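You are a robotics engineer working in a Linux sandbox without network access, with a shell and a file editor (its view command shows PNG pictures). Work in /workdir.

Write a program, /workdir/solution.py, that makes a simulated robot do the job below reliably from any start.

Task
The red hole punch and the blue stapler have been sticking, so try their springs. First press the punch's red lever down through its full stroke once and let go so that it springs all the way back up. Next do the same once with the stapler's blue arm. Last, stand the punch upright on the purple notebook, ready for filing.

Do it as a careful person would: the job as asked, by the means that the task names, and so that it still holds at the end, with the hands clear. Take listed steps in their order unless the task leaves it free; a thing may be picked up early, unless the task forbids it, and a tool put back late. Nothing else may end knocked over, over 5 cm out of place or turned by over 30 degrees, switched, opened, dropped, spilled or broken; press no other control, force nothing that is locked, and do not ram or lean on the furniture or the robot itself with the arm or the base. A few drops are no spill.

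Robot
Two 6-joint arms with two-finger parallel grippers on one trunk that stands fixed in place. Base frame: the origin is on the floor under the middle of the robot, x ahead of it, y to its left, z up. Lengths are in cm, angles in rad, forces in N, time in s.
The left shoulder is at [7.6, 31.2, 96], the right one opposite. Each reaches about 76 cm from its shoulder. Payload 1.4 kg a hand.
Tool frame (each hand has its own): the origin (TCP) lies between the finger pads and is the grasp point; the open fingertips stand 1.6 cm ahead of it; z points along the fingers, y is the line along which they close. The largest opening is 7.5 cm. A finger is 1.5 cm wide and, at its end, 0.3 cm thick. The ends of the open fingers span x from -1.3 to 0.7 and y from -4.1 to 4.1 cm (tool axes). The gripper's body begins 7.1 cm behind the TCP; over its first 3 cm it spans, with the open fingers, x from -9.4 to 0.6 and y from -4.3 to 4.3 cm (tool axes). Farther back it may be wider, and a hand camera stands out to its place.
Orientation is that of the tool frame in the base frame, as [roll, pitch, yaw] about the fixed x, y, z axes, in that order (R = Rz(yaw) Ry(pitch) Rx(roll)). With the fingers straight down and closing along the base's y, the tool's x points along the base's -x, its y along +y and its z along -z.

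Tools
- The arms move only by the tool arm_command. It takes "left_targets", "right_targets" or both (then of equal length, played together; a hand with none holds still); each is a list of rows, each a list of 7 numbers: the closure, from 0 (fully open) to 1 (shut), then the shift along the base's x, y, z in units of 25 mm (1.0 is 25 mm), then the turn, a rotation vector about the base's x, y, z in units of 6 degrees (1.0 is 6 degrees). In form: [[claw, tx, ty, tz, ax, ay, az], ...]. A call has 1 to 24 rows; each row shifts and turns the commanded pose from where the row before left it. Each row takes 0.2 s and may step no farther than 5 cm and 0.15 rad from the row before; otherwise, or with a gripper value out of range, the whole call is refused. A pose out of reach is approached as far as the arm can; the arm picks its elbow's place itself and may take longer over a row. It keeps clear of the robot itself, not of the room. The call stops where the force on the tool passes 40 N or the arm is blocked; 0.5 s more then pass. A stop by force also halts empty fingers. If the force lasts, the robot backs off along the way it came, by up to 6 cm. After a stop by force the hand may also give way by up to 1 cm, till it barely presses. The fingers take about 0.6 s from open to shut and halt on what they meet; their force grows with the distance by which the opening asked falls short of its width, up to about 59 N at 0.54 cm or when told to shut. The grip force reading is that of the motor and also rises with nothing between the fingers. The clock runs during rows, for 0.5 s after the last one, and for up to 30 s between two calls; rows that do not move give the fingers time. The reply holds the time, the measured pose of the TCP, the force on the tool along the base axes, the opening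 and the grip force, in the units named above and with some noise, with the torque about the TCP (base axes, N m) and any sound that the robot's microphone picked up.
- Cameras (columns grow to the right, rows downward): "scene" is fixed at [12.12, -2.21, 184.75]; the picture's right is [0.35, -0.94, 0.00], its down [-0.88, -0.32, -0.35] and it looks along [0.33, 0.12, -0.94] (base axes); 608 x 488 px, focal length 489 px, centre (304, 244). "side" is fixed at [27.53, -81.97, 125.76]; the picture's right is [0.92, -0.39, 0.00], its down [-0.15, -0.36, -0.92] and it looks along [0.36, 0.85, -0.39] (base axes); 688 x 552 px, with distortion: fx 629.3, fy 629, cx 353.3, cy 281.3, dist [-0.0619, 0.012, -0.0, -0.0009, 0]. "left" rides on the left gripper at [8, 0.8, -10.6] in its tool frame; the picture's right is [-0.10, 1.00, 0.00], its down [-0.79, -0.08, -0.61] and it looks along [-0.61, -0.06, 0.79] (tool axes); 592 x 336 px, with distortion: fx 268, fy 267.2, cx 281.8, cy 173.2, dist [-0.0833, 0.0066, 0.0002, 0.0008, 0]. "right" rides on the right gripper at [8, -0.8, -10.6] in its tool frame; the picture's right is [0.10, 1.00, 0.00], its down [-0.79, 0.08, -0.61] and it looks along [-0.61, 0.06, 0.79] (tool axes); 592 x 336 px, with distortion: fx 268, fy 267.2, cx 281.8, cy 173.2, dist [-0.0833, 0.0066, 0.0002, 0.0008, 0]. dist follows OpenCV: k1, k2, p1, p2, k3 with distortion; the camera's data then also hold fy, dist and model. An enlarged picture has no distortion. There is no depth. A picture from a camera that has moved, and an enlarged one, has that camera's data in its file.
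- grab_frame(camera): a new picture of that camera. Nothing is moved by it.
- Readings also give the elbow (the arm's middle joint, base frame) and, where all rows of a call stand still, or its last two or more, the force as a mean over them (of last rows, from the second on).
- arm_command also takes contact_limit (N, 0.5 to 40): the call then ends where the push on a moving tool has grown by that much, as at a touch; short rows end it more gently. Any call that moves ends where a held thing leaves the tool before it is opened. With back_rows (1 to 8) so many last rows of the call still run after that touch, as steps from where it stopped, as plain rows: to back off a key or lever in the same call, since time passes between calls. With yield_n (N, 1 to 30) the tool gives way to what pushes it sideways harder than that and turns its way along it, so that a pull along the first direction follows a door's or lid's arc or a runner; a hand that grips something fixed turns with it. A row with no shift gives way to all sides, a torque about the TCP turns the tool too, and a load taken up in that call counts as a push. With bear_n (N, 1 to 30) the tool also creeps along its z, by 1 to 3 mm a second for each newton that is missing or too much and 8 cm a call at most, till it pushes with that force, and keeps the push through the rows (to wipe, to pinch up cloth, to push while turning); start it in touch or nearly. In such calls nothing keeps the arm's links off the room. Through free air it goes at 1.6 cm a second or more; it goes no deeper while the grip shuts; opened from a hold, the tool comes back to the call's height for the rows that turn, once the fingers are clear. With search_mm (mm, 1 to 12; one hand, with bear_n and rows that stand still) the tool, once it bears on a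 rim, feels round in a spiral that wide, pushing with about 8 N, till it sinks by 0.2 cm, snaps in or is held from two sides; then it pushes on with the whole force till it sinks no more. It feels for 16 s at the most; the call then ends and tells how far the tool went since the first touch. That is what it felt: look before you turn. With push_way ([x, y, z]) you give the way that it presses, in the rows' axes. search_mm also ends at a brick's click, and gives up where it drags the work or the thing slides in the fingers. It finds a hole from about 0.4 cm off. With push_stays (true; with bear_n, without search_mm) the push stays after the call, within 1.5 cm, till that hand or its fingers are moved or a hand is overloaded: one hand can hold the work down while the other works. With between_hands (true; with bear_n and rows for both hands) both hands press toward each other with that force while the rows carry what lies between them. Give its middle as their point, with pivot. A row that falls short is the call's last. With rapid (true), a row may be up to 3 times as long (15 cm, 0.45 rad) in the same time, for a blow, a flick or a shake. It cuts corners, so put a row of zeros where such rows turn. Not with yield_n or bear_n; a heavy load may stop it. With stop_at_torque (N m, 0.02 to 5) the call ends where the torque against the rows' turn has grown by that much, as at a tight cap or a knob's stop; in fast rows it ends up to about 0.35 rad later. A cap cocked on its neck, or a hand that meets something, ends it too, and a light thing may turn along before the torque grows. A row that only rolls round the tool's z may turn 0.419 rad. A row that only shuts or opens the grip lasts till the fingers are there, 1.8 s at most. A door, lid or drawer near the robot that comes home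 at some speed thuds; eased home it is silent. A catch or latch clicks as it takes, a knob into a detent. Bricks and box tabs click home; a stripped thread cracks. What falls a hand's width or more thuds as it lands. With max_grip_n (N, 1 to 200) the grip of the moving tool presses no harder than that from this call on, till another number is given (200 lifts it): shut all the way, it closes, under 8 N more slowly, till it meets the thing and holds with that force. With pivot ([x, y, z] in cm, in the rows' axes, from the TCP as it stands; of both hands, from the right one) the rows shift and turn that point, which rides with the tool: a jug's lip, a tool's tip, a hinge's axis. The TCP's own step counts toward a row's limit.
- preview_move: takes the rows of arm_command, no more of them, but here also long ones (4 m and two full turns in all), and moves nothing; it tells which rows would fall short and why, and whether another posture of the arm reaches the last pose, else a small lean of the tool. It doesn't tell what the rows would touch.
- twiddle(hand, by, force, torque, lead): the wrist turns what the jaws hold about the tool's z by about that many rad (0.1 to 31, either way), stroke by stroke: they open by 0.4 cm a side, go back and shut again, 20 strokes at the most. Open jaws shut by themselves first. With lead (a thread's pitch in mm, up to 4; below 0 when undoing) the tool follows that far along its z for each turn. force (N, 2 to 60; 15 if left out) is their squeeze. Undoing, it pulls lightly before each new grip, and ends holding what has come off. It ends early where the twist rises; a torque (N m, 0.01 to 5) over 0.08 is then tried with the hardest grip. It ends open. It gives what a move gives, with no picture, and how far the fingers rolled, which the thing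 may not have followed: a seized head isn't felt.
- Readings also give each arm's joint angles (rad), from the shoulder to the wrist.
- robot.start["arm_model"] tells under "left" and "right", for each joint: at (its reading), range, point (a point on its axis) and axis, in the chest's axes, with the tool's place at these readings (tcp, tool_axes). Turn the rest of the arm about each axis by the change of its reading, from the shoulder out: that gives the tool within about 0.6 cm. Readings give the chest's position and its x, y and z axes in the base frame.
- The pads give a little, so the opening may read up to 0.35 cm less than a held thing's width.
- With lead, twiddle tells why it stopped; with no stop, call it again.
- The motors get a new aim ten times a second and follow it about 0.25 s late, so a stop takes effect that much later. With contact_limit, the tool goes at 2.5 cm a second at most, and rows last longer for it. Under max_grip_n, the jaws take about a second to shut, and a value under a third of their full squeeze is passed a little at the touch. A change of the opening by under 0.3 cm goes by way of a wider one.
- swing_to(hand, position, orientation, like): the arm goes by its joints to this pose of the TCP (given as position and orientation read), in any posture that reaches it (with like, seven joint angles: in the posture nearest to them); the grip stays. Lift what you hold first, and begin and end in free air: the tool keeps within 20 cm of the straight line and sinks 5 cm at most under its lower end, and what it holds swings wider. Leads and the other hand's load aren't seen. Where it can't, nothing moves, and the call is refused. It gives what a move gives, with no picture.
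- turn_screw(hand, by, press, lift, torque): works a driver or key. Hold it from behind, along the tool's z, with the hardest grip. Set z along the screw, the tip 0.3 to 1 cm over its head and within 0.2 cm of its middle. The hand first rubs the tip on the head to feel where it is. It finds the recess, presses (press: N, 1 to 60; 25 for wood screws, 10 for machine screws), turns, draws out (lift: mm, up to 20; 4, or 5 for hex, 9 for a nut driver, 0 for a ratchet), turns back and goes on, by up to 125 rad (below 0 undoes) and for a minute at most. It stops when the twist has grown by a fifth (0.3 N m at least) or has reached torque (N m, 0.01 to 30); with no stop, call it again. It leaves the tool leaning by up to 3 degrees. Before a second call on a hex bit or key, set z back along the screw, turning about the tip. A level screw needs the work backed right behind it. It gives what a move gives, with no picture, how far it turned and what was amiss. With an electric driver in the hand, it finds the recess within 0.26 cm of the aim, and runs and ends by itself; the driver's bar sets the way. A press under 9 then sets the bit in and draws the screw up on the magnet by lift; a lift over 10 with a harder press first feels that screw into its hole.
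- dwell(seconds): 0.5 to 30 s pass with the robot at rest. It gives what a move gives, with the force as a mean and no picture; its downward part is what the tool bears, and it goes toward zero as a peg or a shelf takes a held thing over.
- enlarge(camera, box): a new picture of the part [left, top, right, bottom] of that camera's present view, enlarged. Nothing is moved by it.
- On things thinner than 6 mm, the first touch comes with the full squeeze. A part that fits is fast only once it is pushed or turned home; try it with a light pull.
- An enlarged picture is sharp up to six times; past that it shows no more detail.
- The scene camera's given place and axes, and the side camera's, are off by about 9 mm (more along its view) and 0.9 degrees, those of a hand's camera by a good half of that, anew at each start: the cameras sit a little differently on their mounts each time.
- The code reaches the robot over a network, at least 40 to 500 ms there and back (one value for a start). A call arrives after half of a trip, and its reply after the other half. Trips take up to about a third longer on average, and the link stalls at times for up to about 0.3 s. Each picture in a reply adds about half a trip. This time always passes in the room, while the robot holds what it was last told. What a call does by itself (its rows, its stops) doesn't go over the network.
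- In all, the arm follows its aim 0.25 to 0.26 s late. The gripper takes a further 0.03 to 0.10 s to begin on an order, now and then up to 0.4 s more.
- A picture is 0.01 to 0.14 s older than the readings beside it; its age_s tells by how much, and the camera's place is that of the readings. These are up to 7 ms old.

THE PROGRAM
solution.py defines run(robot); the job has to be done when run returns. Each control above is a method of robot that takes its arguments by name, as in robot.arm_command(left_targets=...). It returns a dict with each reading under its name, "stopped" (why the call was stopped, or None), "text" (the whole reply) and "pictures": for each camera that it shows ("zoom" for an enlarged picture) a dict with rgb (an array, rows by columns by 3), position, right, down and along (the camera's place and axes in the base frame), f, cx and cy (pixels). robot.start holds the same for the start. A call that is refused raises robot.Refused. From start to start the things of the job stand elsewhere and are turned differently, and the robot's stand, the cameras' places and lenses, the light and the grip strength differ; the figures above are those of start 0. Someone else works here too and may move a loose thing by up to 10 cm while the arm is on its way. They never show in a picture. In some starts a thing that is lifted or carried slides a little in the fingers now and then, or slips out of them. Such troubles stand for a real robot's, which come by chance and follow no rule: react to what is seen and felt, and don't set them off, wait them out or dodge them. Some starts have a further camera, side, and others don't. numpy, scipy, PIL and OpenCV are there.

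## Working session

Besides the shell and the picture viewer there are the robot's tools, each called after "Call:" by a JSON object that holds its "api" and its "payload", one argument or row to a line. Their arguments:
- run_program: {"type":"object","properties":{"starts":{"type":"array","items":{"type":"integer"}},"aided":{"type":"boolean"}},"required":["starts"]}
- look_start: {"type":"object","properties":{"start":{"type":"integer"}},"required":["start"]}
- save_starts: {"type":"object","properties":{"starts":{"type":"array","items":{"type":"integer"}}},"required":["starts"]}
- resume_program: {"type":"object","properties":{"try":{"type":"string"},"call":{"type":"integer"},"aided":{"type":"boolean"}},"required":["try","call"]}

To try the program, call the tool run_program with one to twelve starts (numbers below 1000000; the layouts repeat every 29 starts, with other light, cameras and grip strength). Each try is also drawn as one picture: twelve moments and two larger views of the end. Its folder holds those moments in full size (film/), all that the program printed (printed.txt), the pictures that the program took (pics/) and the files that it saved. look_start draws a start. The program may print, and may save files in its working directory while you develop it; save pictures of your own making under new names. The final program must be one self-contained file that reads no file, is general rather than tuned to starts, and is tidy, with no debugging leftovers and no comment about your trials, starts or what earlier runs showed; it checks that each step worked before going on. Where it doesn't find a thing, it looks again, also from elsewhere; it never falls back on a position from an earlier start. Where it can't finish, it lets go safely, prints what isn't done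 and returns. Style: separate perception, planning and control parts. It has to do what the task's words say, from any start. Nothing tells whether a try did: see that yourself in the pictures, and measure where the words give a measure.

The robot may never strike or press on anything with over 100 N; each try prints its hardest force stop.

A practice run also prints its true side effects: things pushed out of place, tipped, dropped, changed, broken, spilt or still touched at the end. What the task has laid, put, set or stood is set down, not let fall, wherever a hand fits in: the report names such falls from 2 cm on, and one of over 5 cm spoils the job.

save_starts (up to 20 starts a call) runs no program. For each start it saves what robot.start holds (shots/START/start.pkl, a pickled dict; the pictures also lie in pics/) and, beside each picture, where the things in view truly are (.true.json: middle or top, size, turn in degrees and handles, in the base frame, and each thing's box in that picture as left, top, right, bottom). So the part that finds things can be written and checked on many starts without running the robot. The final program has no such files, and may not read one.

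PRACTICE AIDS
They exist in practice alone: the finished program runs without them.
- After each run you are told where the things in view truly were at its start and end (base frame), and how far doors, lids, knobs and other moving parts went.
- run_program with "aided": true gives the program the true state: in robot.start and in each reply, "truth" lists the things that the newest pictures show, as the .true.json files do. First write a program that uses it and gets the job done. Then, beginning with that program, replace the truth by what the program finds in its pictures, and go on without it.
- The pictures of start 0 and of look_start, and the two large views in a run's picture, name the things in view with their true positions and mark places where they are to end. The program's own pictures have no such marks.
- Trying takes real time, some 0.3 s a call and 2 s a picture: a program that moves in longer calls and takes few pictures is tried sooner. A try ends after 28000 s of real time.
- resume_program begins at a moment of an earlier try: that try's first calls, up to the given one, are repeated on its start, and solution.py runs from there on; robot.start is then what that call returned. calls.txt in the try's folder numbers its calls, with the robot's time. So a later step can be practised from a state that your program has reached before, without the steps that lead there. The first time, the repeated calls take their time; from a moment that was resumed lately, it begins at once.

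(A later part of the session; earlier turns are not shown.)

```bash
cd /workdir && wc -l src/*.py && cat src/a_head.py src/b_perception.py
```

```text
  192 src/a_head.py
  346 src/b_perception.py
  409 src/c_planning.py
  244 src/d_control.py
  299 src/e_task.py
 1490 total
"""Press the hole punch and the stapler once each, then stand the punch on the notebook.

Lengths are in cm, angles in rad, forces in N. A pose is a 4 x 4 matrix in the base frame.
A thing's own frame has its origin under its middle and z up; where it has a lever,
y points from the pressed end to the hinge.
"""
from collections import namedtuple
from contextlib import suppress
from copy import copy
from dataclasses import dataclass, field, replace
from functools import cached_property, lru_cache, partial
from itertools import accumulate, product
from operator import attrgetter

import cv2
import numpy as np
from scipy import ndimage
from scipy.optimize import least_squares
from scipy.spatial import ConvexHull
from scipy.spatial.transform import Rotation

X, Y, Z = np.eye(3)
DEG = np.pi / 180


class Setback(Exception):
    """A step did not go as planned; it may be tried anew after a fresh look."""


class GiveUp(Exception):
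    """The job cannot be finished."""


# ============================================================================ geometry

def unit(vector):
    return np.asarray(vector, float) / np.linalg.norm(vector)


def turn(axis, angle):
    """Rotation matrix about a unit axis; a stack of them for an array of angles."""
    return turn_by(np.multiply.outer(angle, axis))


def turn_by(vector):
    return Rotation.from_rotvec(vector).as_matrix()


def pose(rotation=np.eye(3), position=(0, 0, 0)):
    matrix = np.eye(4)
    matrix[:3, :3], matrix[:3, 3] = rotation, position
    return matrix


def shifted(matrix, shift):
    return pose(position=shift) @ matrix


def turn_about(rotation, point):
    return pose(rotation, point - rotation @ point)


def yaw_of(matrix):
    return np.arctan2(matrix[1, 0], matrix[0, 0])


def apply(matrix, points):
    """Points moved by a pose, or by each pose of a stack."""
    moved = np.asarray(points, float) @ np.swapaxes(matrix[..., :3, :3], -1, -2)
    return moved + (matrix[..., None, :3, 3] if matrix.ndim > 2 else matrix[:3, 3])


def gap(start, end):
    """Shift and rotation vector that lead from one pose to another."""
    return end[:3, 3] - start[:3, 3], Rotation.from_matrix(end[:3, :3] @ start[:3, :3].T).as_rotvec()


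def wrap(angle):
    return (angle + np.pi) % (2 * np.pi) - np.pi


def grid(xs, ys, zs):
    return np.array(list(product(xs, ys, zs)), float)


# ============================================================================ shapes

@dataclass(frozen=True, eq=False)
class Shape:
    """A thing as convex pieces: coloured and fixed, coloured and hinged, black, and mirroring."""
    name: str
    hue: float
    size: tuple
    body: list
    lever: list = field(default_factory=list)
    black: list = field(default_factory=list)
    chrome: list = field(default_factory=list)
    pivot: np.ndarray = None
    stroke: float = 0.0
    buttons: np.ndarray = None
    press_force: float = 0.0

    def swing(self, angle):
        """Motion of the lever when it is pressed by this angle."""
        return turn_about(turn(X, angle), self.pivot) if self.lever else np.eye(4)

    def coloured(self, angle):
        swing = self.swing(angle)
        return self.body + [apply(swing, piece) for piece in self.lever]


def slab(half_x, ys, zs, radius, bevel):
    """A box with rounded upright corners and a bevelled top."""
    levels = ((zs[0], radius), (zs[1] - bevel, radius), (zs[1], radius - bevel))
    return np.array([[sx * (half_x - radius + r * np.cos(a)), y + sy * (r * np.sin(a) - radius), z]
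                     for sx in (-1, 1) for sy, y in zip((-1, 1), ys)
                     for a in np.linspace(0, np.pi / 2, 4) for z, r in levels])


def section(y, half_width, bottom, top, crown):
    """Cross-section of a lever with a flat underside and an arched top."""
    return np.array([[u * half_width, y, top - crown * u * u] for u in (-1, -0.6, 0, 0.6, 1)]
                    + [[-half_width, y, bottom], [half_width, y, bottom]])


PUNCH_SECTIONS = [section(*row, 0.22) for row in (
    (2.85, 5.33, 3.70, 4.25), (1.15, 5.33, 4.80, 5.40), (-0.70, 5.33, 5.65, 6.28),
    (-2.40, 5.33, 6.20, 6.85), (-4.00, 5.33, 6.52, 7.18), (-4.80, 4.90, 6.65, 7.25))]
STAPLER_SECTIONS = [section(*row) for row in (
    (-6.85, 0.70, 4.45, 5.35, 0.4), (-6.35, 1.52, 4.40, 5.68, 0.7), (-4.50, 1.72, 4.30, 5.80, 0.7),
    (-1.00, 1.78, 4.10, 5.68, 0.7), (3.00, 1.76, 3.80, 5.00, 0.7), (6.70, 1.65, 3.25, 4.02, 0.6),
    (7.20, 1.00, 3.15, 3.50, 0.3))]

PUNCH = Shape("hole punch", hue=2, size=(11.5, 10.5, 7.3),
              body=[slab(5.12, (0, 4.35), (1.7, 3.8), 0.35, 0.3)],
              lever=[np.vstack(PUNCH_SECTIONS[k:k + 3]) for k in range(4)],
              black=[slab(5.7, (-5.2, 5.2), (0, 1.7), 0.9, 0.2)],
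              chrome=[grid((-5.1, 5.1), (-3.85, -3.3), (1.7, 1.9))],
              pivot=np.array([0, 2.85, 3.4]), stroke=16 * DEG,
              buttons=grid((0, -2.5, 2.5), [-3.2], [7.0]), press_force=17)
STAPLER = Shape("stapler", hue=221, size=(3.8, 15.0, 5.9), body=[],
                lever=[np.vstack(STAPLER_SECTIONS)],
                black=[slab(1.9, (-7.5, 7.5), (0, 0.55), 1.2, 0.2), slab(1.5, (3.8, 7.0), (0, 3.2), 0.3, 0.1)],
                pivot=np.array([0, 5.9, 2.4]), stroke=9 * DEG,
                buttons=grid([0], [-4.0], [5.8]), press_force=11)
NOTEBOOK = Shape("notebook", hue=266, size=(15.0, 21.0, 1.3),
                 body=[grid((-7.4, 7.4), (-10.5, 10.5), (1.1, 1.3))])
THINGS = (PUNCH, STAPLER, NOTEBOOK)
PUNCH_PINS = grid((-4.5, 4.5), (-0.7, 0), (1.7, 5.0))
PUNCH_BOX = grid(np.linspace(-5.6, 5.6, 5), np.linspace(-5.1, 5.1, 5), (0, 7))
PUNCH_MIDDLE = np.array([0, 0, 3.5])

FULL_OPENING = 7.5
FINGERTIP = np.array([0, 0, 1.6])
FINGER_PROFILE = np.array([(-7.1, -9.0, 2.9), (-5.7, -9.0, 2.9), (-4.4, -6.6, 2.3),
                           (-2.4, -3.9, 1.3), (0.0, -1.8, 0.6), (1.6, -0.7, 0.3)])
RAIL = grid(np.linspace(-9.4, 0.6, 5), np.linspace(-4.3, 4.3, 3), (-10.1, -7.1))


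def finger_points(opening, side, steps=8):
    """Points on one finger in the tool frame; the profile gives z, far x and thickness."""
    points = []
    for z in np.linspace(-7.1, 1.6, steps):
        far, thickness = (np.interp(z, FINGER_PROFILE[:, 0], FINGER_PROFILE[:, k]) for k in (1, 2))
        points.append(grid(np.linspace(far, 0.7, steps // 2),
                           side * (opening / 2 + np.array([0, thickness])), [z]))
    return np.vstack(points)


@dataclass(frozen=True, eq=False)
class Thing:
    """A shape where it was seen. Skew is how a hand was found turned from its reading."""
    shape: Shape
    position: np.ndarray
    yaw: float
    angle: float = 0.0
    skew: np.ndarray = field(default_factory=lambda: np.zeros(3))
    match: float = 0.0
    cost: float = np.inf

    @property
    def pose(self):
        return pose(turn(Z, self.yaw), self.position)

    def footprint(self, margin=0.0, steps=2):
        xs, ys = (np.linspace(-1, 1, steps) * (side / 2 + margin) for side in self.shape.size[:2])
        return apply(self.pose, grid(xs, ys, [0]))

    def covers(self, points, margin=0.0):
        """Which of these points lie over the thing's footprint."""
        local = np.abs(apply(np.linalg.inv(self.pose), points)[..., :2])
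        return (local <= np.array(self.shape.size[:2]) / 2 + margin).all(-1)


# ============================================================================ perception

TOP_HEIGHT = 80.0
WORK_AREA = np.array([[30.0, -70.0], [100.0, 70.0]])
GOOD_MATCH, FAIR_MATCH = 0.78, 0.6
FACING_TRUST, MOST_OFFSET = 6.0, 4.5
CLUTTER_HEIGHT, BROAD_CLUTTER_HEIGHT = 10.5, 7.0

Doubt = namedtuple("Doubt", "place height yaw lever skew")
SURVEY_DOUBT = Doubt(4.0, 0.05, 15 * DEG, 1e-4, 1e-4)
FIRST_DOUBT = Doubt(3.0, 0.6, 5 * DEG, 1e-4, 3 * DEG)
CLOSE_DOUBT = Doubt(0.6, 0.4, 3 * DEG, 1e-4, 1.5 * DEG)
HELD_DOUBT = Doubt(1.0, 0.5, 10 * DEG, 1e-4, 6 * DEG)
by_cost = attrgetter("cost")


class View:
    """A picture freed of distortion and colour cast, with its camera.

    For a hand camera, tool is the hand's pose as read, and shift corrects the camera's mount.
    """

    def __init__(self, picture, tool=None, opening=0.0, shift=(0, 0, 0)):
        focal = picture["f"]
        self.lens = np.array([[focal, 0, picture["cx"] - 0.5],
                              [0, picture.get("fy", focal), picture["cy"] - 0.5], [0, 0, 1]])
        rgb = np.asarray(picture["rgb"], np.float32) / 255
        if picture.get("dist") is not None:
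            rgb = cv2.undistort(rgb, self.lens, np.asarray(picture["dist"], float))
        rgb = cv2.GaussianBlur(rgb, (0, 0), 1.0)
        grey = rgb[np.ptp(rgb, axis=2) <= 0.3 * rgb.max(2)]
        if len(grey):
            tint = np.maximum(np.median(grey, 0), 1e-3)
            rgb *= tint.mean() / tint
        self.rgb = rgb
        self.hsv = cv2.cvtColor(rgb, cv2.COLOR_RGB2HSV)
        axes = np.column_stack([picture["right"], picture["down"], picture["along"]])
        self.pose = pose(Rotation.from_matrix(axes).as_matrix(), picture["position"])
        self.tool = tool
        self.hidden = np.ones(rgb.shape[:2], bool)
        self.hidden[2:-2, 2:-2] = False
        if tool is not None:
            self.pose = shifted(self.pose, tool[:3, :3] @ shift)
            own = [piece for side in (-1, 1) for piece in self.slices(finger_points(opening, side))]
            gripper = self.draw([apply(tool, piece) for piece in own + [RAIL]])
            self.hidden |= ndimage.binary_dilation(gripper, iterations=6)

    @staticmethod
    def slices(finger):
        """A finger's points as convex pieces, each between two neighbouring cross-sections."""
        levels = np.unique(finger[:, 2])
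        return [finger[(finger[:, 2] >= low) & (finger[:, 2] <= high)] for low, high in zip(levels, levels[1:])]

    def without(self, thing):
        """This view, with all that the thing covers counted as hidden."""
        corners = apply(thing.pose, np.vstack(thing.shape.coloured(0) + thing.shape.black))
        away = ndimage.distance_transform_edt(~self.draw([corners], self.skewed(thing.skew)))
        view = copy(self)
        view.hidden = self.hidden | (away < 2 + 0.6 * self.pixels_per_cm(thing.position))
        return view

    def skewed(self, skew):
        """The camera's pose if the hand is turned by skew from its reading."""
        if self.tool is None:
            return self.pose
        return turn_about(turn_by(skew), self.tool[:3, 3]) @ self.pose

    def project(self, points, camera=None):
        camera = self.pose if camera is None else camera
        local = (np.asarray(points, float) - camera[:3, 3]) @ camera[:3, :3]
        return local[..., :2] / np.maximum(local[..., 2:], 0.5) * np.diag(self.lens)[:2] + self.lens[:2, 2]

    def on_plane(self, pixels, height):
        """Where the rays through these pixels meet a level plane."""
        rays = np.column_stack([pixels, np.ones(len(pixels))]) @ np.linalg.inv(self.lens).T @ self.pose[:3, :3].T
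        return self.pose[:3, 3] + rays * (height - self.pose[2, 3]) / np.minimum(rays[:, 2:], -1e-3)

    def pixels_per_cm(self, point):
        return self.lens[0, 0] / max((point - self.pose[:3, 3]) @ self.pose[:3, 2], 5.0)

    def draw(self, pieces, camera=None):
        canvas = np.zeros(self.hidden.shape, np.uint8)
        for piece in pieces:
            corners = np.clip(self.project(piece, camera), -1e4, 1e4).round().astype(np.int32)
            cv2.fillConvexPoly(canvas, cv2.convexHull(corners), 1)
        return canvas > 0

    def blobs(self, shape):
        """Masks of the patches that have the shape's colour, the largest first; hidden parts join them."""
        hue, saturation, value = np.moveaxis(self.hsv, 2, 0)
        chroma = saturation * value
        mask = (np.abs(wrap((hue - shape.hue) * DEG)) < 22 * DEG) & (saturation > 0.22) & (chroma > 0.02)
        if mask.any():
            mask &= chroma > 0.3 * np.percentile(chroma[mask], 60)
        mask = ndimage.binary_opening(mask, np.ones((3, 3)))
        labels = ndimage.label(mask | ndimage.binary_erosion(self.hidden, iterations=2))[0] * mask
        sizes = np.bincount(labels.ravel())[1:]
        return [labels == k + 1 for k in np.argsort(-sizes)[:5] if sizes[k] > 40]


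def border(mask, skip=None, most=None):
    """Pixels along the border of a mask, without those under skip."""
    rings = cv2.findContours(mask.astype(np.uint8), cv2.RETR_LIST, cv2.CHAIN_APPROX_NONE)[0]
    points = np.vstack([np.zeros((0, 2), int)] + [ring[:, 0] for ring in rings if len(ring) > 20])
    if skip is not None:
        points = points[~skip[points[:, 1], points[:, 0]]]
    return points[::1 + len(points) // most if most else 1].astype(float)


def outside_by(points, corners):
    """How far each pixel lies outside the convex hull of the corners; negative inside."""
    hull = corners[cv2.convexHull(corners.astype(np.float32), returnPoints=False)[:, 0]]
    edges = np.roll(hull, -1, 0) - hull
    normals = edges[:, ::-1] * [1, -1] / (np.hypot(*edges.T)[:, None] + 1e-9)
    return (points @ normals.T - (hull * normals).sum(1)).max(1)


class Outline:
    """The borders of a thing's coloured and black parts in one view, to fit its shape to."""

    def __init__(self, view, shape, near):
        self.view, self.shape = view, shape
        self.scale = view.pixels_per_cm(near)
        centre = view.project(near)[::-1]
        blobs = [blob for blob in view.blobs(shape)
                 if np.hypot(*(np.argwhere(blob) - centre).T).min() < 14 * self.scale]
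        self.mask = np.zeros_like(view.hidden)
        for blob in blobs:
            if blob.sum() > 0.15 * blobs[0].sum():
                self.mask |= ndimage.binary_fill_holes(blob)
        if blobs and len(shape.coloured(0)) == 1:
            hull = cv2.convexHull(cv2.findNonZero(np.uint8(self.mask)))
            self.mask = cv2.fillConvexPoly(np.uint8(self.mask), hull, 1) > 0
        self.coloured = border(self.mask, view.hidden, 160)
        self.black = np.zeros((0, 2))
        if shape.black and blobs:
            away = ndimage.distance_transform_edt(~self.mask)
            value = view.hsv[..., 2]
            around = (away > 0) & (away < 5 * self.scale)
            dark = ndimage.binary_opening(value < 0.52 * np.percentile(value[around], 75), iterations=2)
            whole = ndimage.binary_propagation(away < 4, mask=dark | (away < 4))
            disc = cv2.getStructuringElement(cv2.MORPH_ELLIPSE, (2 * int(0.5 * self.scale) + 1,) * 2)
            whole = ndimage.binary_fill_holes(cv2.morphologyEx(np.uint8(whole), cv2.MORPH_CLOSE, disc))
            self.black = border(whole, view.hidden | (away < 6) | (away > 8 * self.scale), 120)

    def misses(self, values):
        """Distances in cm of the border points from the outline at these values."""
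        body, camera = pose(turn(Z, values[3]), values[:3]), self.view.skewed(values[5:])
        camera = np.linalg.inv(body) @ camera
        parts = ((self.coloured, self.shape.coloured(values[4]) + self.shape.chrome), (self.black, self.shape.black))
        return np.concatenate([np.min([outside_by(points, self.view.project(piece, camera)) for piece in pieces], 0)
                               for points, pieces in parts if len(points)]) / self.scale

    def fit(self, guess, spread):
        """The best pose near a guess that is this doubtful."""
        if len(self.coloured) < 25:
            return replace(guess, match=0.0, cost=np.inf)
        prior = np.r_[guess.position, guess.yaw, guess.angle, guess.skew]
        doubt = np.repeat(spread, (2, 1, 1, 1, 3))
        coloured = np.arange(len(self.coloured) + len(self.black)) < len(self.coloured)

        def residuals(steps, reach):
            misses = self.misses(prior + steps * doubt)
            softened = np.sign(misses) * np.sqrt(np.log1p((misses / reach) ** 2))
            weights = np.where(coloured, 1.0, 0.7 if reach < 1 else 0.0)
            return np.r_[softened * weights * min(reach, 0.5) * 5, steps]

        def settle(reaches, steps=np.zeros(8)):
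            for reach in reaches:
                result = least_squares(residuals, steps, args=(reach,), max_nfev=20, ftol=1e-4,
                                       jac=lambda at, r: slopes(residuals, at, 1e-3 / np.maximum(doubt, 0.1), r))
                steps = result.x
            return self.judged(prior + steps * doubt, result.cost)

        return min(map(settle, ((2.0, 0.4, 0.12), (2.0, 0.12), (0.4, 0.12))), key=by_cost)

    def fit_each_way(self, guess, spread):
        """A fit for each way that the thing may be facing."""
        return [self.fit(replace(guess, yaw=guess.yaw + k * np.pi / 2), spread)
                for k in range(4 if self.shape.lever else 2)]

    def judged(self, values, cost):
        """The thing at these values, with how well it covers its colour in the picture."""
        found = Thing(self.shape, values[:3], wrap(values[3]), values[4], values[5:])
        drawn = self.view.draw([apply(found.pose, piece) for piece in self.shape.coloured(found.angle)],
                               self.view.skewed(found.skew))
        seen, drawn = self.mask & ~self.view.hidden, drawn & ~self.view.hidden
        match = (drawn & seen).sum() / max(seen.sum() + 0.5 * (drawn & ~seen).sum(), 1)
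        return replace(found, match=match, cost=cost + 200 * (1 - match))


def slopes(function, at, deltas, *args):
    """Jacobian by forward differences."""
    here = function(at, *args)
    return np.column_stack([(function(at + step, *args) - here) / step.sum() for step in np.diag(deltas)])


def spot(view, shape):
    """Rough pose of the patch that best suits the shape's colour and size, or None."""
    best, least = None, 1.0
    for blob in view.blobs(shape):
        ring = view.on_plane(border(blob), TOP_HEIGHT + 0.75 * shape.size[2])[:, :2]
        if not len(ring):
            continue
        middle, sides, angle = cv2.minAreaRect(ring.astype(np.float32))
        misfit = abs(np.log(max(sides[0] * sides[1], 1e-3) / (shape.size[0] * shape.size[1])))
        if misfit < least and (WORK_AREA[0] < middle).all() and (middle < WORK_AREA[1]).all():
            best, least = Thing(shape, np.array([*middle, TOP_HEIGHT]), angle * DEG), misfit
    return best


def locate(view, rough, facing=None):
    """Pose of a thing standing on the top; where the picture leaves it open, it has the facing given."""
    doubt = SURVEY_DOUBT if view.tool is None else SURVEY_DOUBT._replace(skew=FIRST_DOUBT.skew)
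    fits = Outline(view, rough.shape, rough.position).fit_each_way(rough, doubt)
    return min(fits, key=lambda fit: fit.cost - (0 if facing is None else FACING_TRUST * np.cos(fit.yaw - facing)))


def find_near(view, thing):
    """A thing that may have been moved by a hand's width since it was seen, or None."""
    outline = Outline(view, thing.shape, thing.position)
    found = outline.fit(thing, FIRST_DOUBT._replace(place=2.0, height=1.5))
    if found.match < GOOD_MATCH:
        fits = [outline.fit(replace(thing, position=thing.position + shift), FIRST_DOUBT._replace(yaw=10 * DEG))
                for shift in grid((-7, 0, 7), (-7, 0, 7), [0])]
        fits = [fit for fit in fits if fit.match > 0.88 and np.linalg.norm(fit.skew - thing.skew) < 6 * DEG
                and np.linalg.norm(fit.position - thing.position) < 13]
        found = max([found, *fits], key=lambda fit: fit.match)
    return found if found.match > GOOD_MATCH else None


def find_held(view, expected):
    """The punch in the hand whose view this is, near the expected pose; its lean goes into the skew."""
    level = pose(turn(Z, yaw_of(expected)))
    skew = gap(expected, level)[1]
    position = apply(turn_about(turn_by(skew), view.tool[:3, 3]), expected[:3, 3])
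    return Outline(view, PUNCH, position).fit(Thing(PUNCH, position, yaw_of(expected), skew=skew), HELD_DOUBT)


def mount_shift(views):
    """Correction of a hand camera's place, from where it sees the open fingertips.

    The views are from different places; what is dark in all of them is taken for fingers.
    """
    view = views[-1]
    light = np.max([each.hsv[..., 2] / np.median(each.hsv[..., 2]) for each in views], 0)
    apexes = apply(view.tool, grid([0.7], (-3.85, 3.85), [1.55]))
    seen = []
    for u, v in view.project(apexes).astype(int):
        window = light[v - 28:v + 50, u - 28:u + 28]
        labels, count = ndimage.label(window < np.percentile(window, (8, 70)).mean())
        if not count:
            return None
        rows, columns = np.nonzero(labels == 1 + np.argmax(np.bincount(labels.ravel())[1:]))
        seen.append([u - 28 + columns[rows <= rows.min() + 2].mean(), v - 28.5 + rows.min()])
    result = least_squares(lambda shift: (view.project(apexes - view.tool[:3, :3] @ shift) - seen).ravel(), np.zeros(3))
    return result.x if np.abs(result.fun).max() < 2.0 and np.linalg.norm(result.x) < 2.2 else None


def camera_offset(offsets):
    """How far off the scene camera is, from close looks; a lone large offset is that of a thing since moved."""
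    agreed = [each for each in offsets if sum(np.linalg.norm(each - other) < 2.5 for other in offsets) > 1]
    small = [each for each in offsets if np.linalg.norm(each) < MOST_OFFSET]
    return np.median(agreed or small or [np.zeros(3)], 0)


class Scene:
    """The things, and where the top is bare, from one view from above."""

    CELL = 0.4

    def __init__(self, view, things, offset=np.zeros(3)):
        self.things = {thing.shape: thing for thing in things}
        self.offset = offset
        punch = self.things[PUNCH]
        if self.things[NOTEBOOK].covers(punch.position):
            raised = view.on_plane(view.project([punch.position]), TOP_HEIGHT + NOTEBOOK.size[2])[0]
            self.things[PUNCH] = replace(punch, position=raised)
        xs, ys = (np.arange(low, high, self.CELL) for low, high in WORK_AREA.T)
        cells = np.stack(np.meshgrid(xs, ys, [TOP_HEIGHT], indexing="ij"), -1)[:, :, 0]
        pixels = view.project(cells).astype(np.float32)

        def from_above(image):
            return cv2.remap(np.float32(image), pixels, None, cv2.INTER_LINEAR)

        pieces = [apply(thing.pose, piece) for thing in things
                  for piece in thing.shape.coloured(0) + thing.shape.black]
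        known = ndimage.binary_dilation(from_above(view.draw(pieces)) > 0, iterations=3)
        seen = from_above(~view.hidden) > 0.99
        shade = np.log(from_above(view.rgb) + 0.01)
        slope = np.stack(np.gradient(shade, self.CELL, axis=(0, 1)))
        self.front = self.front_edge(slope[0], seen & ~known, cells, things)
        behind = cells[..., 0] - np.polyval(self.front, cells[..., 1])
        ring = ndimage.binary_dilation(known, iterations=8) & ~known & seen & (behind > 1)
        edges = np.linalg.norm(slope, axis=(0, 3))
        plain = (np.abs(shade - np.median(shade[ring], 0)).max(2) < 0.4) & (edges < 0.34) & seen
        labels, _ = ndimage.label(ndimage.binary_opening((plain | known) & (behind > 0.8), iterations=2))
        bare = np.isin(labels, labels[known & (labels > 0)])
        labels, _ = ndimage.label(ndimage.binary_opening(~bare & (behind > 1.6)))
        clutter = (np.bincount(labels.ravel()) * self.CELL ** 2 > 6)[labels] & (labels > 0)
        broad = ndimage.maximum_filter(ndimage.minimum_filter(clutter, int(16 / self.CELL)), int(19 / self.CELL))
        self.clutter = [(height, ndimage.distance_transform_edt(~mask) * self.CELL) for height, mask in (
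            (CLUTTER_HEIGHT, clutter & ~broad), (BROAD_CLUTTER_HEIGHT, clutter)) if mask.any()]

    @staticmethod
    def front_edge(slope, usable, cells, things):
        """The line x = a y + b of the top's front edge: the first long edge in front of the things."""
        contrast = np.where(usable, np.linalg.norm(slope, axis=2), np.nan)
        xs, ys = cells[:, 0, 0], cells[0, :, 1]
        places = np.array([thing.position for thing in things])
        columns = np.flatnonzero((ys > places[:, 1].min() - 10) & (ys < places[:, 1].max() + 10))
        lines = []
        for lean, row in product(np.linspace(-0.1, 0.1, 21), np.flatnonzero(xs < places[:, 0].min() - 1)):
            rows = np.clip(np.round(row + lean * (columns - columns.mean())).astype(int), 0, len(xs) - 1)
            along = contrast[rows, columns]
            if np.isfinite(along).mean() > 0.3:
                lines.append((np.nanpercentile(along, 35), xs[row], lean))
        strong = [line for line in lines if line[0] > 0.11]
        if not strong:
            return np.array([0, places[:, 0].min() - 4])
        nearest = max(line[1] for line in strong)
        _, x, lean = max(line for line in strong if line[1] > nearest - 1.2)
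        return np.array([lean, x - lean * ys[columns].mean()])

    def __getitem__(self, shape):
        thing = self.things[shape]
        return replace(thing, position=thing.position + self.offset)

    def __setitem__(self, shape, thing):
        self.things[shape] = replace(thing, position=thing.position - self.offset)

    def from_clutter(self, points):
        """Distance from whatever else stands on the top; broad things, such as trays, are taken to be lower."""
        cells = (((points - self.offset)[..., :2] - WORK_AREA[0]) / self.CELL).round().astype(int)
        distance = np.full(points.shape[:-1], np.inf)
        for height, level in self.clutter:
            rows, columns = np.moveaxis(np.clip(cells, 0, np.array(level.shape) - 1), -1, 0)
            distance = np.minimum(distance, np.maximum(points[..., 2] - TOP_HEIGHT - height, level[rows, columns]))
        return distance

    def from_edge(self, points):
        """How far behind the top's front edge the points lie."""
        local = points - self.offset
        return local[..., 0] - np.polyval(self.front, local[..., 1])
```

```bash
cd /workdir && cat src/c_planning.py
```

```text
# ============================================================================ planning

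SIDES = ("left", "right")
PINCH_OPENING, RELEASE_OPENING = 4.2, 4.6
GRASP_DEPTHS = (2.2, 1.75, 1.3)
LEVER_SLOPE, LEVER_THICKNESS = 13 * DEG, 0.9
STANDOFF = 6.5
HOVER = 9.0
ROUTE_LEGS, BRISK_TURN = 20, 2.0
LOAD_SAG, ROCKING_RADIUS = 4.0, 3.5
SECOND_MOVE_COST, TIGHT_FIT_COST = 5.0, 15.0
IN_FULL_VIEW = np.array([-4.0, 0, 14.5])
JOINT_STIFFNESS = np.array([8000, 8000, 8000, 1000, 1000, 1000])  # N cm per rad
WRIST_LEAN, MOST_LAG, SHOULDER_LIFT = 14 * DEG, 14 * DEG, 12 * DEG
PUNCH_FACES = [ConvexHull(piece).equations for piece in PUNCH.coloured(0) + PUNCH.black + [PUNCH_PINS]]


def angle_about(axis, start, end):
    return np.arctan2(np.cross(start, end) @ axis, (start * end).sum(-1) - (start @ axis) * (end @ axis))


def pointing(azimuth, slope, roll=0.0):
    """Orientation of a hand that points this way and down by slope; unrolled, it closes level."""
    return turn(Z, azimuth) @ turn(Y, np.pi / 2 + slope) @ turn(Z, roll)


class Kinematics:
    """Closed-form inverse kinematics of one arm, from the robot's own model of it."""

    JOINTS = [0, 1, 3, 4, 5, 6]

    def __init__(self, start, side):
        model = start["arm_model"][side]
        chest = pose(np.transpose(start["chest axes"]), start["chest position"])
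        self.angles, self.limits, points, axes = (np.array(model[key], float)[self.JOINTS]
                                                  for key in ("at", "range", "point", "axis"))
        self.points = apply(chest, points)
        self.axes = [chest[:3, :3] @ unit(axis) for axis in axes]
        self.tool = chest @ pose(Rotation.from_matrix(np.transpose(model["tool_axes"])).as_matrix(), model["tcp"])
        self.wrist = self.points[5] + self.axes[5] * ((self.points[4] - self.points[5]) @ self.axes[5])

    def solve(self, tools):
        """Joint angles for a stack of poses, and the room left in cm (0.1 rad of a joint counts as 1)."""
        points, axes, across = self.points, self.axes, self.axes[1]
        motion = tools @ np.linalg.inv(self.tool)
        wrist = apply(motion, [self.wrist])[:, 0] - points[0]
        swivel = angle_about(axes[0], self.wrist - points[0], wrist)
        rest = turn(axes[0], -swivel) @ motion[:, :3, :3]
        aim = rest @ axes[5]
        yaw = np.arcsin(np.clip(aim @ across, -1, 1)) - np.arcsin(axes[5] @ across)
        yaw *= np.sign(np.cross(axes[4], axes[5]) @ across)
        pitch = angle_about(across, turn(axes[4], yaw) @ axes[5], aim)
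        roll = angle_about(axes[5], axes[4], turn(axes[4], -yaw) @ turn(across, -pitch) @ rest @ axes[4])
        target = (turn(axes[0], -swivel) @ wrist[..., None])[..., 0] + points[0] - points[1]
        target -= turn(across, pitch) @ (self.wrist - points[3])
        upper, fore = points[2] - points[1], points[3] - points[2]
        a, b, span = np.linalg.norm(upper), np.linalg.norm(fore), np.linalg.norm(target, axis=1)
        bent = angle_about(across, upper, fore)
        elbow = np.sign(bent) * np.arccos(np.clip((span ** 2 - a * a - b * b) / (2 * a * b), -1, 1)) - bent
        shoulder = angle_about(across, upper + turn(across, elbow) @ fore, target)
        changes = np.column_stack([swivel, shoulder, elbow, pitch - shoulder - elbow, yaw, roll])
        middle, half = self.limits.mean(1), np.ptp(self.limits, axis=1) / 2
        off_middle = wrap(self.angles + changes - middle)
        return middle + off_middle, np.minimum(10 * (half - np.abs(off_middle)).min(1), a + b - span)

    def links(self, angles):
        """How each link is moved from the model's pose at these joint angles."""
        turns = [turn_about(turn(axis, change), point)
                 for axis, change, point in zip(self.axes, angles - self.angles, self.points)]
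        return list(accumulate(turns, np.matmul))

    def pushing(self, tool, force):
        """The command under which the soft joints push the fingertips down this hard at this pose.

        The push is upright, unless that would strain the wrist; then it leans as far as it must.
        """
        angles = self.solve(tool[None])[0][0]
        links, tip = self.links(angles), apply(tool, FINGERTIP)
        arms = np.array([tip - apply(link, point) for link, point in zip(links, self.points)])
        axes = np.array([link[:3, :3] @ axis for link, axis in zip(links, self.axes)])
        for lean in np.linspace(0, max(np.arccos(-unit(arms[3])[2]) - WRIST_LEAN, 0), 12):
            push = force * (np.tan(lean) * unit(arms[3] * (1, 1, 0)) - Z)
            lags = np.cross(axes, arms) @ push / JOINT_STIFFNESS
            if np.linalg.norm(lags @ axes) < MOST_LAG:
                break
        return self.links(angles + lags)[-1] @ self.tool

    def lifted(self, tool):
        """Where the hand gets from this pose when the shoulder alone lifts the arm a little."""
        angles = self.solve(tool[None])[0][0]
        angles[1] -= SHOULDER_LIFT
        return self.links(np.clip(angles, *(self.limits + (0.1, -0.1)).T))[-1] @ self.tool

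    def bearing(self, point):
        """Azimuth of a point, seen from the arm's foot."""
        return np.arctan2(*(point - self.points[0])[1::-1])

    def facing(self, tool):
        """Azimuth of a hand's fingers, counted without a jump anywhere in the arm's range."""
        bearing = self.bearing(tool[:3, 3])
        return bearing + wrap(np.arctan2(tool[1, 2], tool[0, 2]) - bearing)


def lookout(thing, rotation):
    """The pose, in this orientation, from which a hand's camera has the whole thing in view."""
    return pose(rotation, thing.position + 3.5 * Z - rotation @ IN_FULL_VIEW)


@dataclass(frozen=True, eq=False)
class Press:
    """A push on a lever with the shut fingers: the arm, its hand's orientation, and the place in the thing's frame."""
    side: str
    rotation: np.ndarray
    button: np.ndarray

    def hand(self, tip):
        """The hand's pose with its fingertips at this point."""
        return pose(self.rotation, tip - self.rotation @ FINGERTIP)

    def top(self, thing):
        """Where to meet the lever: a little short for a slanting hand, which creeps ahead as it pushes."""
        short = np.interp(np.arcsin(-self.rotation[2, 2]) / DEG, (50, 65), (0.6, 0))
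        return apply(thing.pose, self.button) - short * unit(self.rotation[:, 2] * (1, 1, 0))

    def bottom(self, thing):
        return apply(thing.pose @ thing.shape.swing(thing.shape.stroke), self.button)


@lru_cache
def hand_points(opening):
    """Points all over the hand and its camera, in the tool frame."""
    motor = [[3.3 * np.cos(a) - 4.4, 3.3 * np.sin(a), z] for a in np.arange(8) * np.pi / 4 for z in range(-27, -11, 3)]
    camera = grid((3.5, 6.5, 9, 11.5), (-2.3, 2.3), (-14, -9.5))
    return np.vstack([finger_points(opening, -1), finger_points(opening, 1), RAIL, motor, camera])


@dataclass(frozen=True, eq=False)
class Grasp:
    """A pinch of the edge of the punch's lever, in the punch's frame.

    It is held with the lever flat between the pads. The hand's entry may be steeper than that, to
    clear things nearby or to stay within reach; the punch then tilts to suit it as it is lifted.
    """
    entry: np.ndarray
    held: np.ndarray
    opening: float
    depth: float = 0.0
    cost: float = 0.0

    @cached_property
    def steepness(self):
        return np.linalg.norm(gap(self.entry, self.held)[1])

    @property
    def wedged(self):
        """Whether the entry is so steep that the lever first lies askew between the pads."""
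        return self.steepness > 30 * DEG

    @property
    def release(self):
        """The grasp as the hand leaves it, with the punch upright."""
        return Grasp(self.held, self.held, RELEASE_OPENING)

    def backed(self, distance):
        return shifted(self.entry, -distance * (self.entry if self.wedged else self.held)[:3, 2])

    @property
    def hover(self):
        """Where the hand comes in from, and first looks at the punch."""
        return shifted(self.backed(STANDOFF + 3), 3 * Z) if self.wedged else shifted(self.backed(STANDOFF), HOVER * Z)

    @property
    def raised(self):
        """Where the hand has the punch just off the top."""
        return shifted(self.tilt() @ self.held, Z)

    def lays_askew(self, goal):
        """Whether the punch is put down at this pose as it was taken up: on the top, a level hand has no room."""
        return self.wedged and goal[2, 3] < TOP_HEIGHT + NOTEBOOK.size[2] / 2

    def touchdown(self, goal):
        """Where to bring the tilted punch so that it ends at this pose, for it rocks back toward the hand."""
        return goal @ pose(position=ROCKING_RADIUS * np.cross(gap(self.held, self.entry)[1], Z))

    def tilt(self, share=1.0):
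        """How the held punch stands on its lowest corner while the hand keeps this share of its entry's steepness."""
        tilted = turn_about(turn_by(share * gap(self.held, self.entry)[1]), PUNCH_MIDDLE)
        return shifted(tilted, -apply(tilted, PUNCH_BOX)[:, 2].min() * Z)


def lever_grasp(heading, steepness, roll, depth):
    """The grasp from this far round from the lever's front, this much steeper than it, and this deep over its edge.

    From behind the lever's side, the hand is steepened about that edge, so that a pad meets it squarely.
    """
    normal = turn(X, -LEVER_SLOPE) @ Z
    square = np.clip(heading, -np.pi / 2, np.pi / 2)
    along, inward = turn(normal, np.array([heading, square])) @ np.cross(normal, X)
    x = np.sign(heading) * np.interp(abs(heading) / DEG, (0, 30, 45, 75), (0, 2.85, 4.2, 5.3))
    y = np.interp(abs(heading) / DEG, (0, 45, 75, 105, 135), (-4.8, -4.2, -3.45, -2.7, -2.2))
    rim = np.array([x, y, 6.78 - (y + 3.5) * np.tan(LEVER_SLOPE) - 0.003 * x * x])
    held = pose(np.column_stack([np.cross(normal, along), normal, along]) @ turn(Z, roll), rim + depth * along)
    steepen = turn(np.cross(normal, inward), steepness)
    entry = pose(steepen @ held[:3, :3], held[:3, 3] + 0.8 * np.sin(steepness) * Z)
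    shallow = 2 * (max(GRASP_DEPTHS) - depth)
    cost = shallow + (heading / DEG / 60) ** 2 + (steepness / DEG / 12) ** 1.5
    grasp = Grasp(entry, held, PINCH_OPENING, depth, cost)
    if not grasp.wedged:
        return grasp
    reach = depth + FINGERTIP[2] - 0.5
    span = reach * np.cos(heading - square) + 0.7 * abs(np.sin(heading - square))
    width = span * np.tan(steepness) + LEVER_THICKNESS / np.cos(steepness)
    between = rim - LEVER_THICKNESS / 2 * normal + steepen @ (width / 2 * normal + (reach - FINGERTIP[2]) * along)
    return replace(grasp, entry=pose(entry[:3, :3], between), opening=min(width + 2.6, FULL_OPENING),
                   cost=shallow + 1.5 * abs(np.sin(2 * heading)) + (heading / DEG / 90) ** 4 + steepness / DEG / 10)


def from_punch(points):
    """The least distance of these points, given in the punch's frame, from the punch."""
    return min((points @ planes[:, :3].T + planes[:, 3]).max(-1).min() for planes in PUNCH_FACES)


def lever_grasps():
    """Grasps all round the lever's edge that keep the open hand off the punch, coming and going."""
    def room(grasp):
        tools = np.array([grasp.backed(distance) for distance in (0, 1, 2, 4)])
        return from_punch(apply(tools, hand_points(grasp.opening)))

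    grasps = [lever_grasp(*np.radians(angles), depth)
              for *angles, depth in product(range(-135, 136, 15), (0, 10, 20, 35, 45, 55), (0, 180), GRASP_DEPTHS)
              if abs(angles[0]) <= 60 or angles[1] > 30]
    return [grasp for grasp in grasps if room(grasp) > 0.55 and room(grasp.release) > 0.2]


@dataclass(frozen=True, eq=False)
class Transfer:
    """One move of the punch: the arm, the grasp, the hand's poses on the way, and the punch's at the end."""
    side: str
    grasp: Grasp
    way: np.ndarray
    goal: np.ndarray


class Planner:
    """Chooses arms and hand poses that are within reach and clear of the scene.

    Whim gives a cost to add to each choice, so that one that has failed need not be made again.
    """

    def __init__(self, kinematics, grasps, scene, whim):
        self.kinematics, self.grasps, self.scene, self.whim = kinematics, grasps, scene, whim

    def clearance(self, points, obstacles, top=True):
        """For each set of points, its least distance from the clutter, these things and the top."""
        gaps = [self.scene.from_clutter(points)]
        if top:
            gaps.append(np.maximum(points[..., 2] - TOP_HEIGHT, -self.scene.from_edge(points)))
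        for shape in obstacles:
            local = apply(np.linalg.inv(self.scene[shape].pose), points)
            gaps.append((np.abs(local) - np.multiply(shape.size, (0.5, 0.5, 1))).max(-1))
        return np.min(gaps, 0).min(-1)

    def strain(self, side, tools, hand, obstacles=(STAPLER, NOTEBOOK)):
        """A cost for each pose that grows as reach or clearance run short; endless where they fail."""
        room = self.kinematics[side].solve(tools)[1]
        cost, reached = np.full(len(tools), np.inf), room > 1.0
        clear = self.clearance(apply(tools[reached], hand), obstacles)
        shortfall = np.maximum(3.5 - room[reached], 0) ** 2 / 2 + np.maximum(3.0 - clear, 0) ** 2 / 2
        cost[reached] = np.select([clear > 0.8, clear > 0.3], [shortfall, shortfall + TIGHT_FIT_COST], np.inf)
        return cost

    def press_cost(self, press, thing):
        """Cost of looking at a lever, coming down on it and pushing it home in this way."""
        kinematics, hand = self.kinematics[press.side], hand_points(0)
        hand, others = hand[hand[:, 2] < -4], [shape for shape in THINGS if shape is not thing.shape]
        high, low = press.hand(press.top(thing)), press.hand(press.bottom(thing))
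        tools = np.array([lookout(thing, press.rotation), shifted(high, 4 * Z), high])
        cost = max(*self.strain(press.side, tools, hand, THINGS), *self.strain(press.side, low[None], hand, others))
        if cost == np.inf or kinematics.solve(kinematics.pushing(low, thing.shape.press_force + 5)[None])[1] < 0:
            return np.inf
        return cost

    def press(self, shape):
        """The best way to press a thing's lever, or None."""
        thing, best, least = self.scene[shape], None, np.inf
        ways = product(SIDES, shape.buttons, range(80, 30, -5), (0, -20, 20), (0, -45, 45, -90, 90))
        for side, button, slope, veer, roll in ways:
            cost = ((80 - slope) / 12) ** 2 + abs(veer) / 20 + abs(roll) / 30 + abs(button[0]) / 1.5 + self.whim()
            if cost < least:
                azimuth = self.kinematics[side].bearing(apply(thing.pose, button)) + veer * DEG
                press = Press(side, pointing(azimuth, slope * DEG, roll * DEG), button)
                cost += self.press_cost(press, thing)
                best, least = (press, cost) if cost < least else (best, least)
        return best

    def grasp_costs(self, side, grasp, places):
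        """Strain of coming to the lever, or leaving it, with the punch at each of these poses."""
        costs = np.zeros(len(places))
        for tools in (places @ grasp.entry, places @ grasp.backed(STANDOFF), places @ grasp.hover):
            left = np.isfinite(costs)
            if left.any():
                costs[left] = np.maximum(costs[left], self.strain(side, tools[left], hand_points(grasp.opening)))
        return costs

    @cached_property
    def notebook_places(self):
        """Poses of the punch wholly on the notebook, and their costs."""
        book = self.scene[NOTEBOOK]
        places, costs = [], []
        for x, y, yaw in product((-1, 0, 1), (-3, -1.5, 0, 1.5, 3), np.arange(36) * 10 * DEG):
            punch = Thing(PUNCH, apply(book.pose, (x, y, NOTEBOOK.size[2])), yaw)
            if book.covers(punch.footprint(-0.5)).all() and self.scene.from_edge(punch.position) > 4:
                places.append(punch.pose)
                crowding = max(4 - self.scene.from_clutter(punch.footprint(steps=5)).min(), 0)
                close_to_edge = sum(not book.covers(punch.footprint(margin)).all() for margin in (0, 0.5, 1.0))
                costs.append((x * x + y * y / 3 + crowding ** 2 / 2 + close_to_edge) / 2)
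        return np.reshape(places, (-1, 4, 4)), np.array(costs)

    def bare_places(self, nearer):
        """Poses of the punch on the bare top around it, or only those nearer to the robot, and their costs."""
        shifts = grid(np.arange(-18, -5 if nearer else 9, 2), np.arange(-16, 17, 2), [TOP_HEIGHT])
        spots = self.scene[PUNCH].position * (1, 1, 0) + shifts
        front = min(self.scene[shape].footprint()[:, 0].min() for shape in THINGS)
        spots = spots[(self.scene.from_edge(spots) > 6) & (spots[:, 0] > front + 1)]
        places = np.reshape([pose(turn(Z, yaw), spot) for spot in spots for yaw in np.arange(24) * 15 * DEG],
                            (-1, 4, 4))
        clear = self.clearance(apply(places, PUNCH_BOX), (STAPLER, NOTEBOOK), top=False)
        costs = (np.maximum(3.5 - clear, 0) ** 2 + np.maximum(8 - self.scene.from_edge(places[:, :3, 3]), 0) ** 2) / 3
        return places[clear > 1.5], costs[clear > 1.5]

    def route(self, side, grasp, goal):
        """Hand poses that take the raised punch up, and over to above the goal, or None.

        The way is clear of everything even if the arm sags, but no higher than it has to be.
        """
        punch, kinematics = self.scene[PUNCH], self.kinematics[side]
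        if kinematics.solve(punch.pose[None] @ grasp.raised)[1] < 0:
            return None
        askew = grasp.lays_askew(goal)
        shift = (grasp.touchdown(goal) if askew else goal)[:3, 3] - punch.position
        turned = kinematics.facing(goal @ grasp.held) - kinematics.facing(punch.pose @ grasp.held)
        shares = np.linspace(0, 1, ROUTE_LEGS + 1)
        spots = punch.position + np.outer(shares, shift * (1, 1, 0)) + max(shift[2], 0) * Z
        if shift[0] < 0:
            spots[:, 0] = punch.position[0] + shift[0] * np.minimum(2.5 * shares, 1)
        levelling = np.maximum(1 - 2 * shares, 0)
        tiltings = [np.ones_like(shares)] if askew else [0 * levelling, 0.6 * levelling]
        for tilts, rate in product(tiltings, (abs(turned), max(abs(turned), BRISK_TURN))):
            yaws = punch.yaw + np.clip(turned, -rate * shares, rate * shares)
            low = np.array([pose(turn(Z, yaw), spot) @ grasp.tilt(tilt) for yaw, spot, tilt in zip(yaws, spots, tilts)])
            for lift in np.arange(0.5, CLUTTER_HEIGHT + 3, 1.5):
                sagged = shifted(low, lift * Z)
                way = shifted(sagged, LOAD_SAG * Z) @ grasp.held
                if (self.clearance(apply(sagged, PUNCH_BOX), (STAPLER, NOTEBOOK), top=False).min() > 1.4
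                        and self.strain(side, way, hand_points(1)).max() < TIGHT_FIT_COST):
                    return way
        return None

    def first_with_route(self, options):
        """The cheapest of the options (cost, side, grasp, goal) that has a route: its cost and transfer."""
        for cost, side, grasp, goal in sorted((each for each in options if each[0] < np.inf), key=lambda o: o[0])[:60]:
            way = self.route(side, grasp, goal)
            if way is not None:
                return cost, Transfer(side, grasp, way, goal)
        return np.inf, None

    def best_place(self, side, grasp):
        """Cost and pose of the best place on the notebook; on the long way there, a poor grasp counts once more."""
        places, costs = self.notebook_places
        costs = costs + grasp.cost + self.grasp_costs(side, grasp.release, places)
        return (costs.min(), places[costs.argmin()]) if np.isfinite(costs).any() else (np.inf, None)

    def onward_costs(self, places):
        """For each of these poses of the punch, the cost of getting it onto the notebook from there in one move."""
        costs = np.full(len(places), np.inf)
        for side, grasp in product(SIDES, self.grasps):
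            if grasp.depth == max(GRASP_DEPTHS) and (end := self.best_place(side, grasp)[0]) < np.inf:
                costs = np.minimum(costs, grasp.cost + end + self.grasp_costs(side, grasp, places))
        return costs

    def transfer(self, nearer=False):
        """The next move: onto the notebook, or to a bare place from where that is easier; or just to a nearer one."""
        start = self.scene[PUNCH].pose
        picks = [(grasp.cost + self.grasp_costs(side, grasp, start[None])[0] + self.whim(), side, grasp)
                 for side, grasp in product(SIDES, self.grasps)]
        picks = sorted((pick for pick in picks if pick[0] < np.inf), key=lambda pick: pick[0])
        options = []
        for pick, side, grasp in [] if nearer else picks:
            cost, goal = self.best_place(side, grasp)
            options.append((pick + cost, side, grasp, goal))
        direct = self.first_with_route(options)
        if not picks or direct[0] < picks[0][0] + SECOND_MOVE_COST:
            return direct[1]
        bare, bare_costs = self.bare_places(nearer)
        bare_costs += SECOND_MOVE_COST + self.effort(start, bare) + self.onward_costs(bare)
        bare, bare_costs = bare[bare_costs < np.inf], bare_costs[bare_costs < np.inf]
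        options = []
        for pick, side, grasp in picks[:20]:
            costs = pick + bare_costs + self.grasp_costs(side, grasp if grasp.wedged else grasp.release, bare)
            options += [(costs[k], side, grasp, bare[k]) for k in np.argsort(costs)[:6]]
        return min(direct, self.first_with_route(options), key=lambda each: each[0])[1]

    @staticmethod
    def effort(start, goals):
        """A cost for shifting and turning the punch from one pose to each of the others."""
        turned = np.abs(angle_about(Z, start[:3, 0], goals[:, :3, 0]))
        return np.linalg.norm(goals[:, :3, 3] - start[:3, 3], axis=1) / 20 + turned / 2
```

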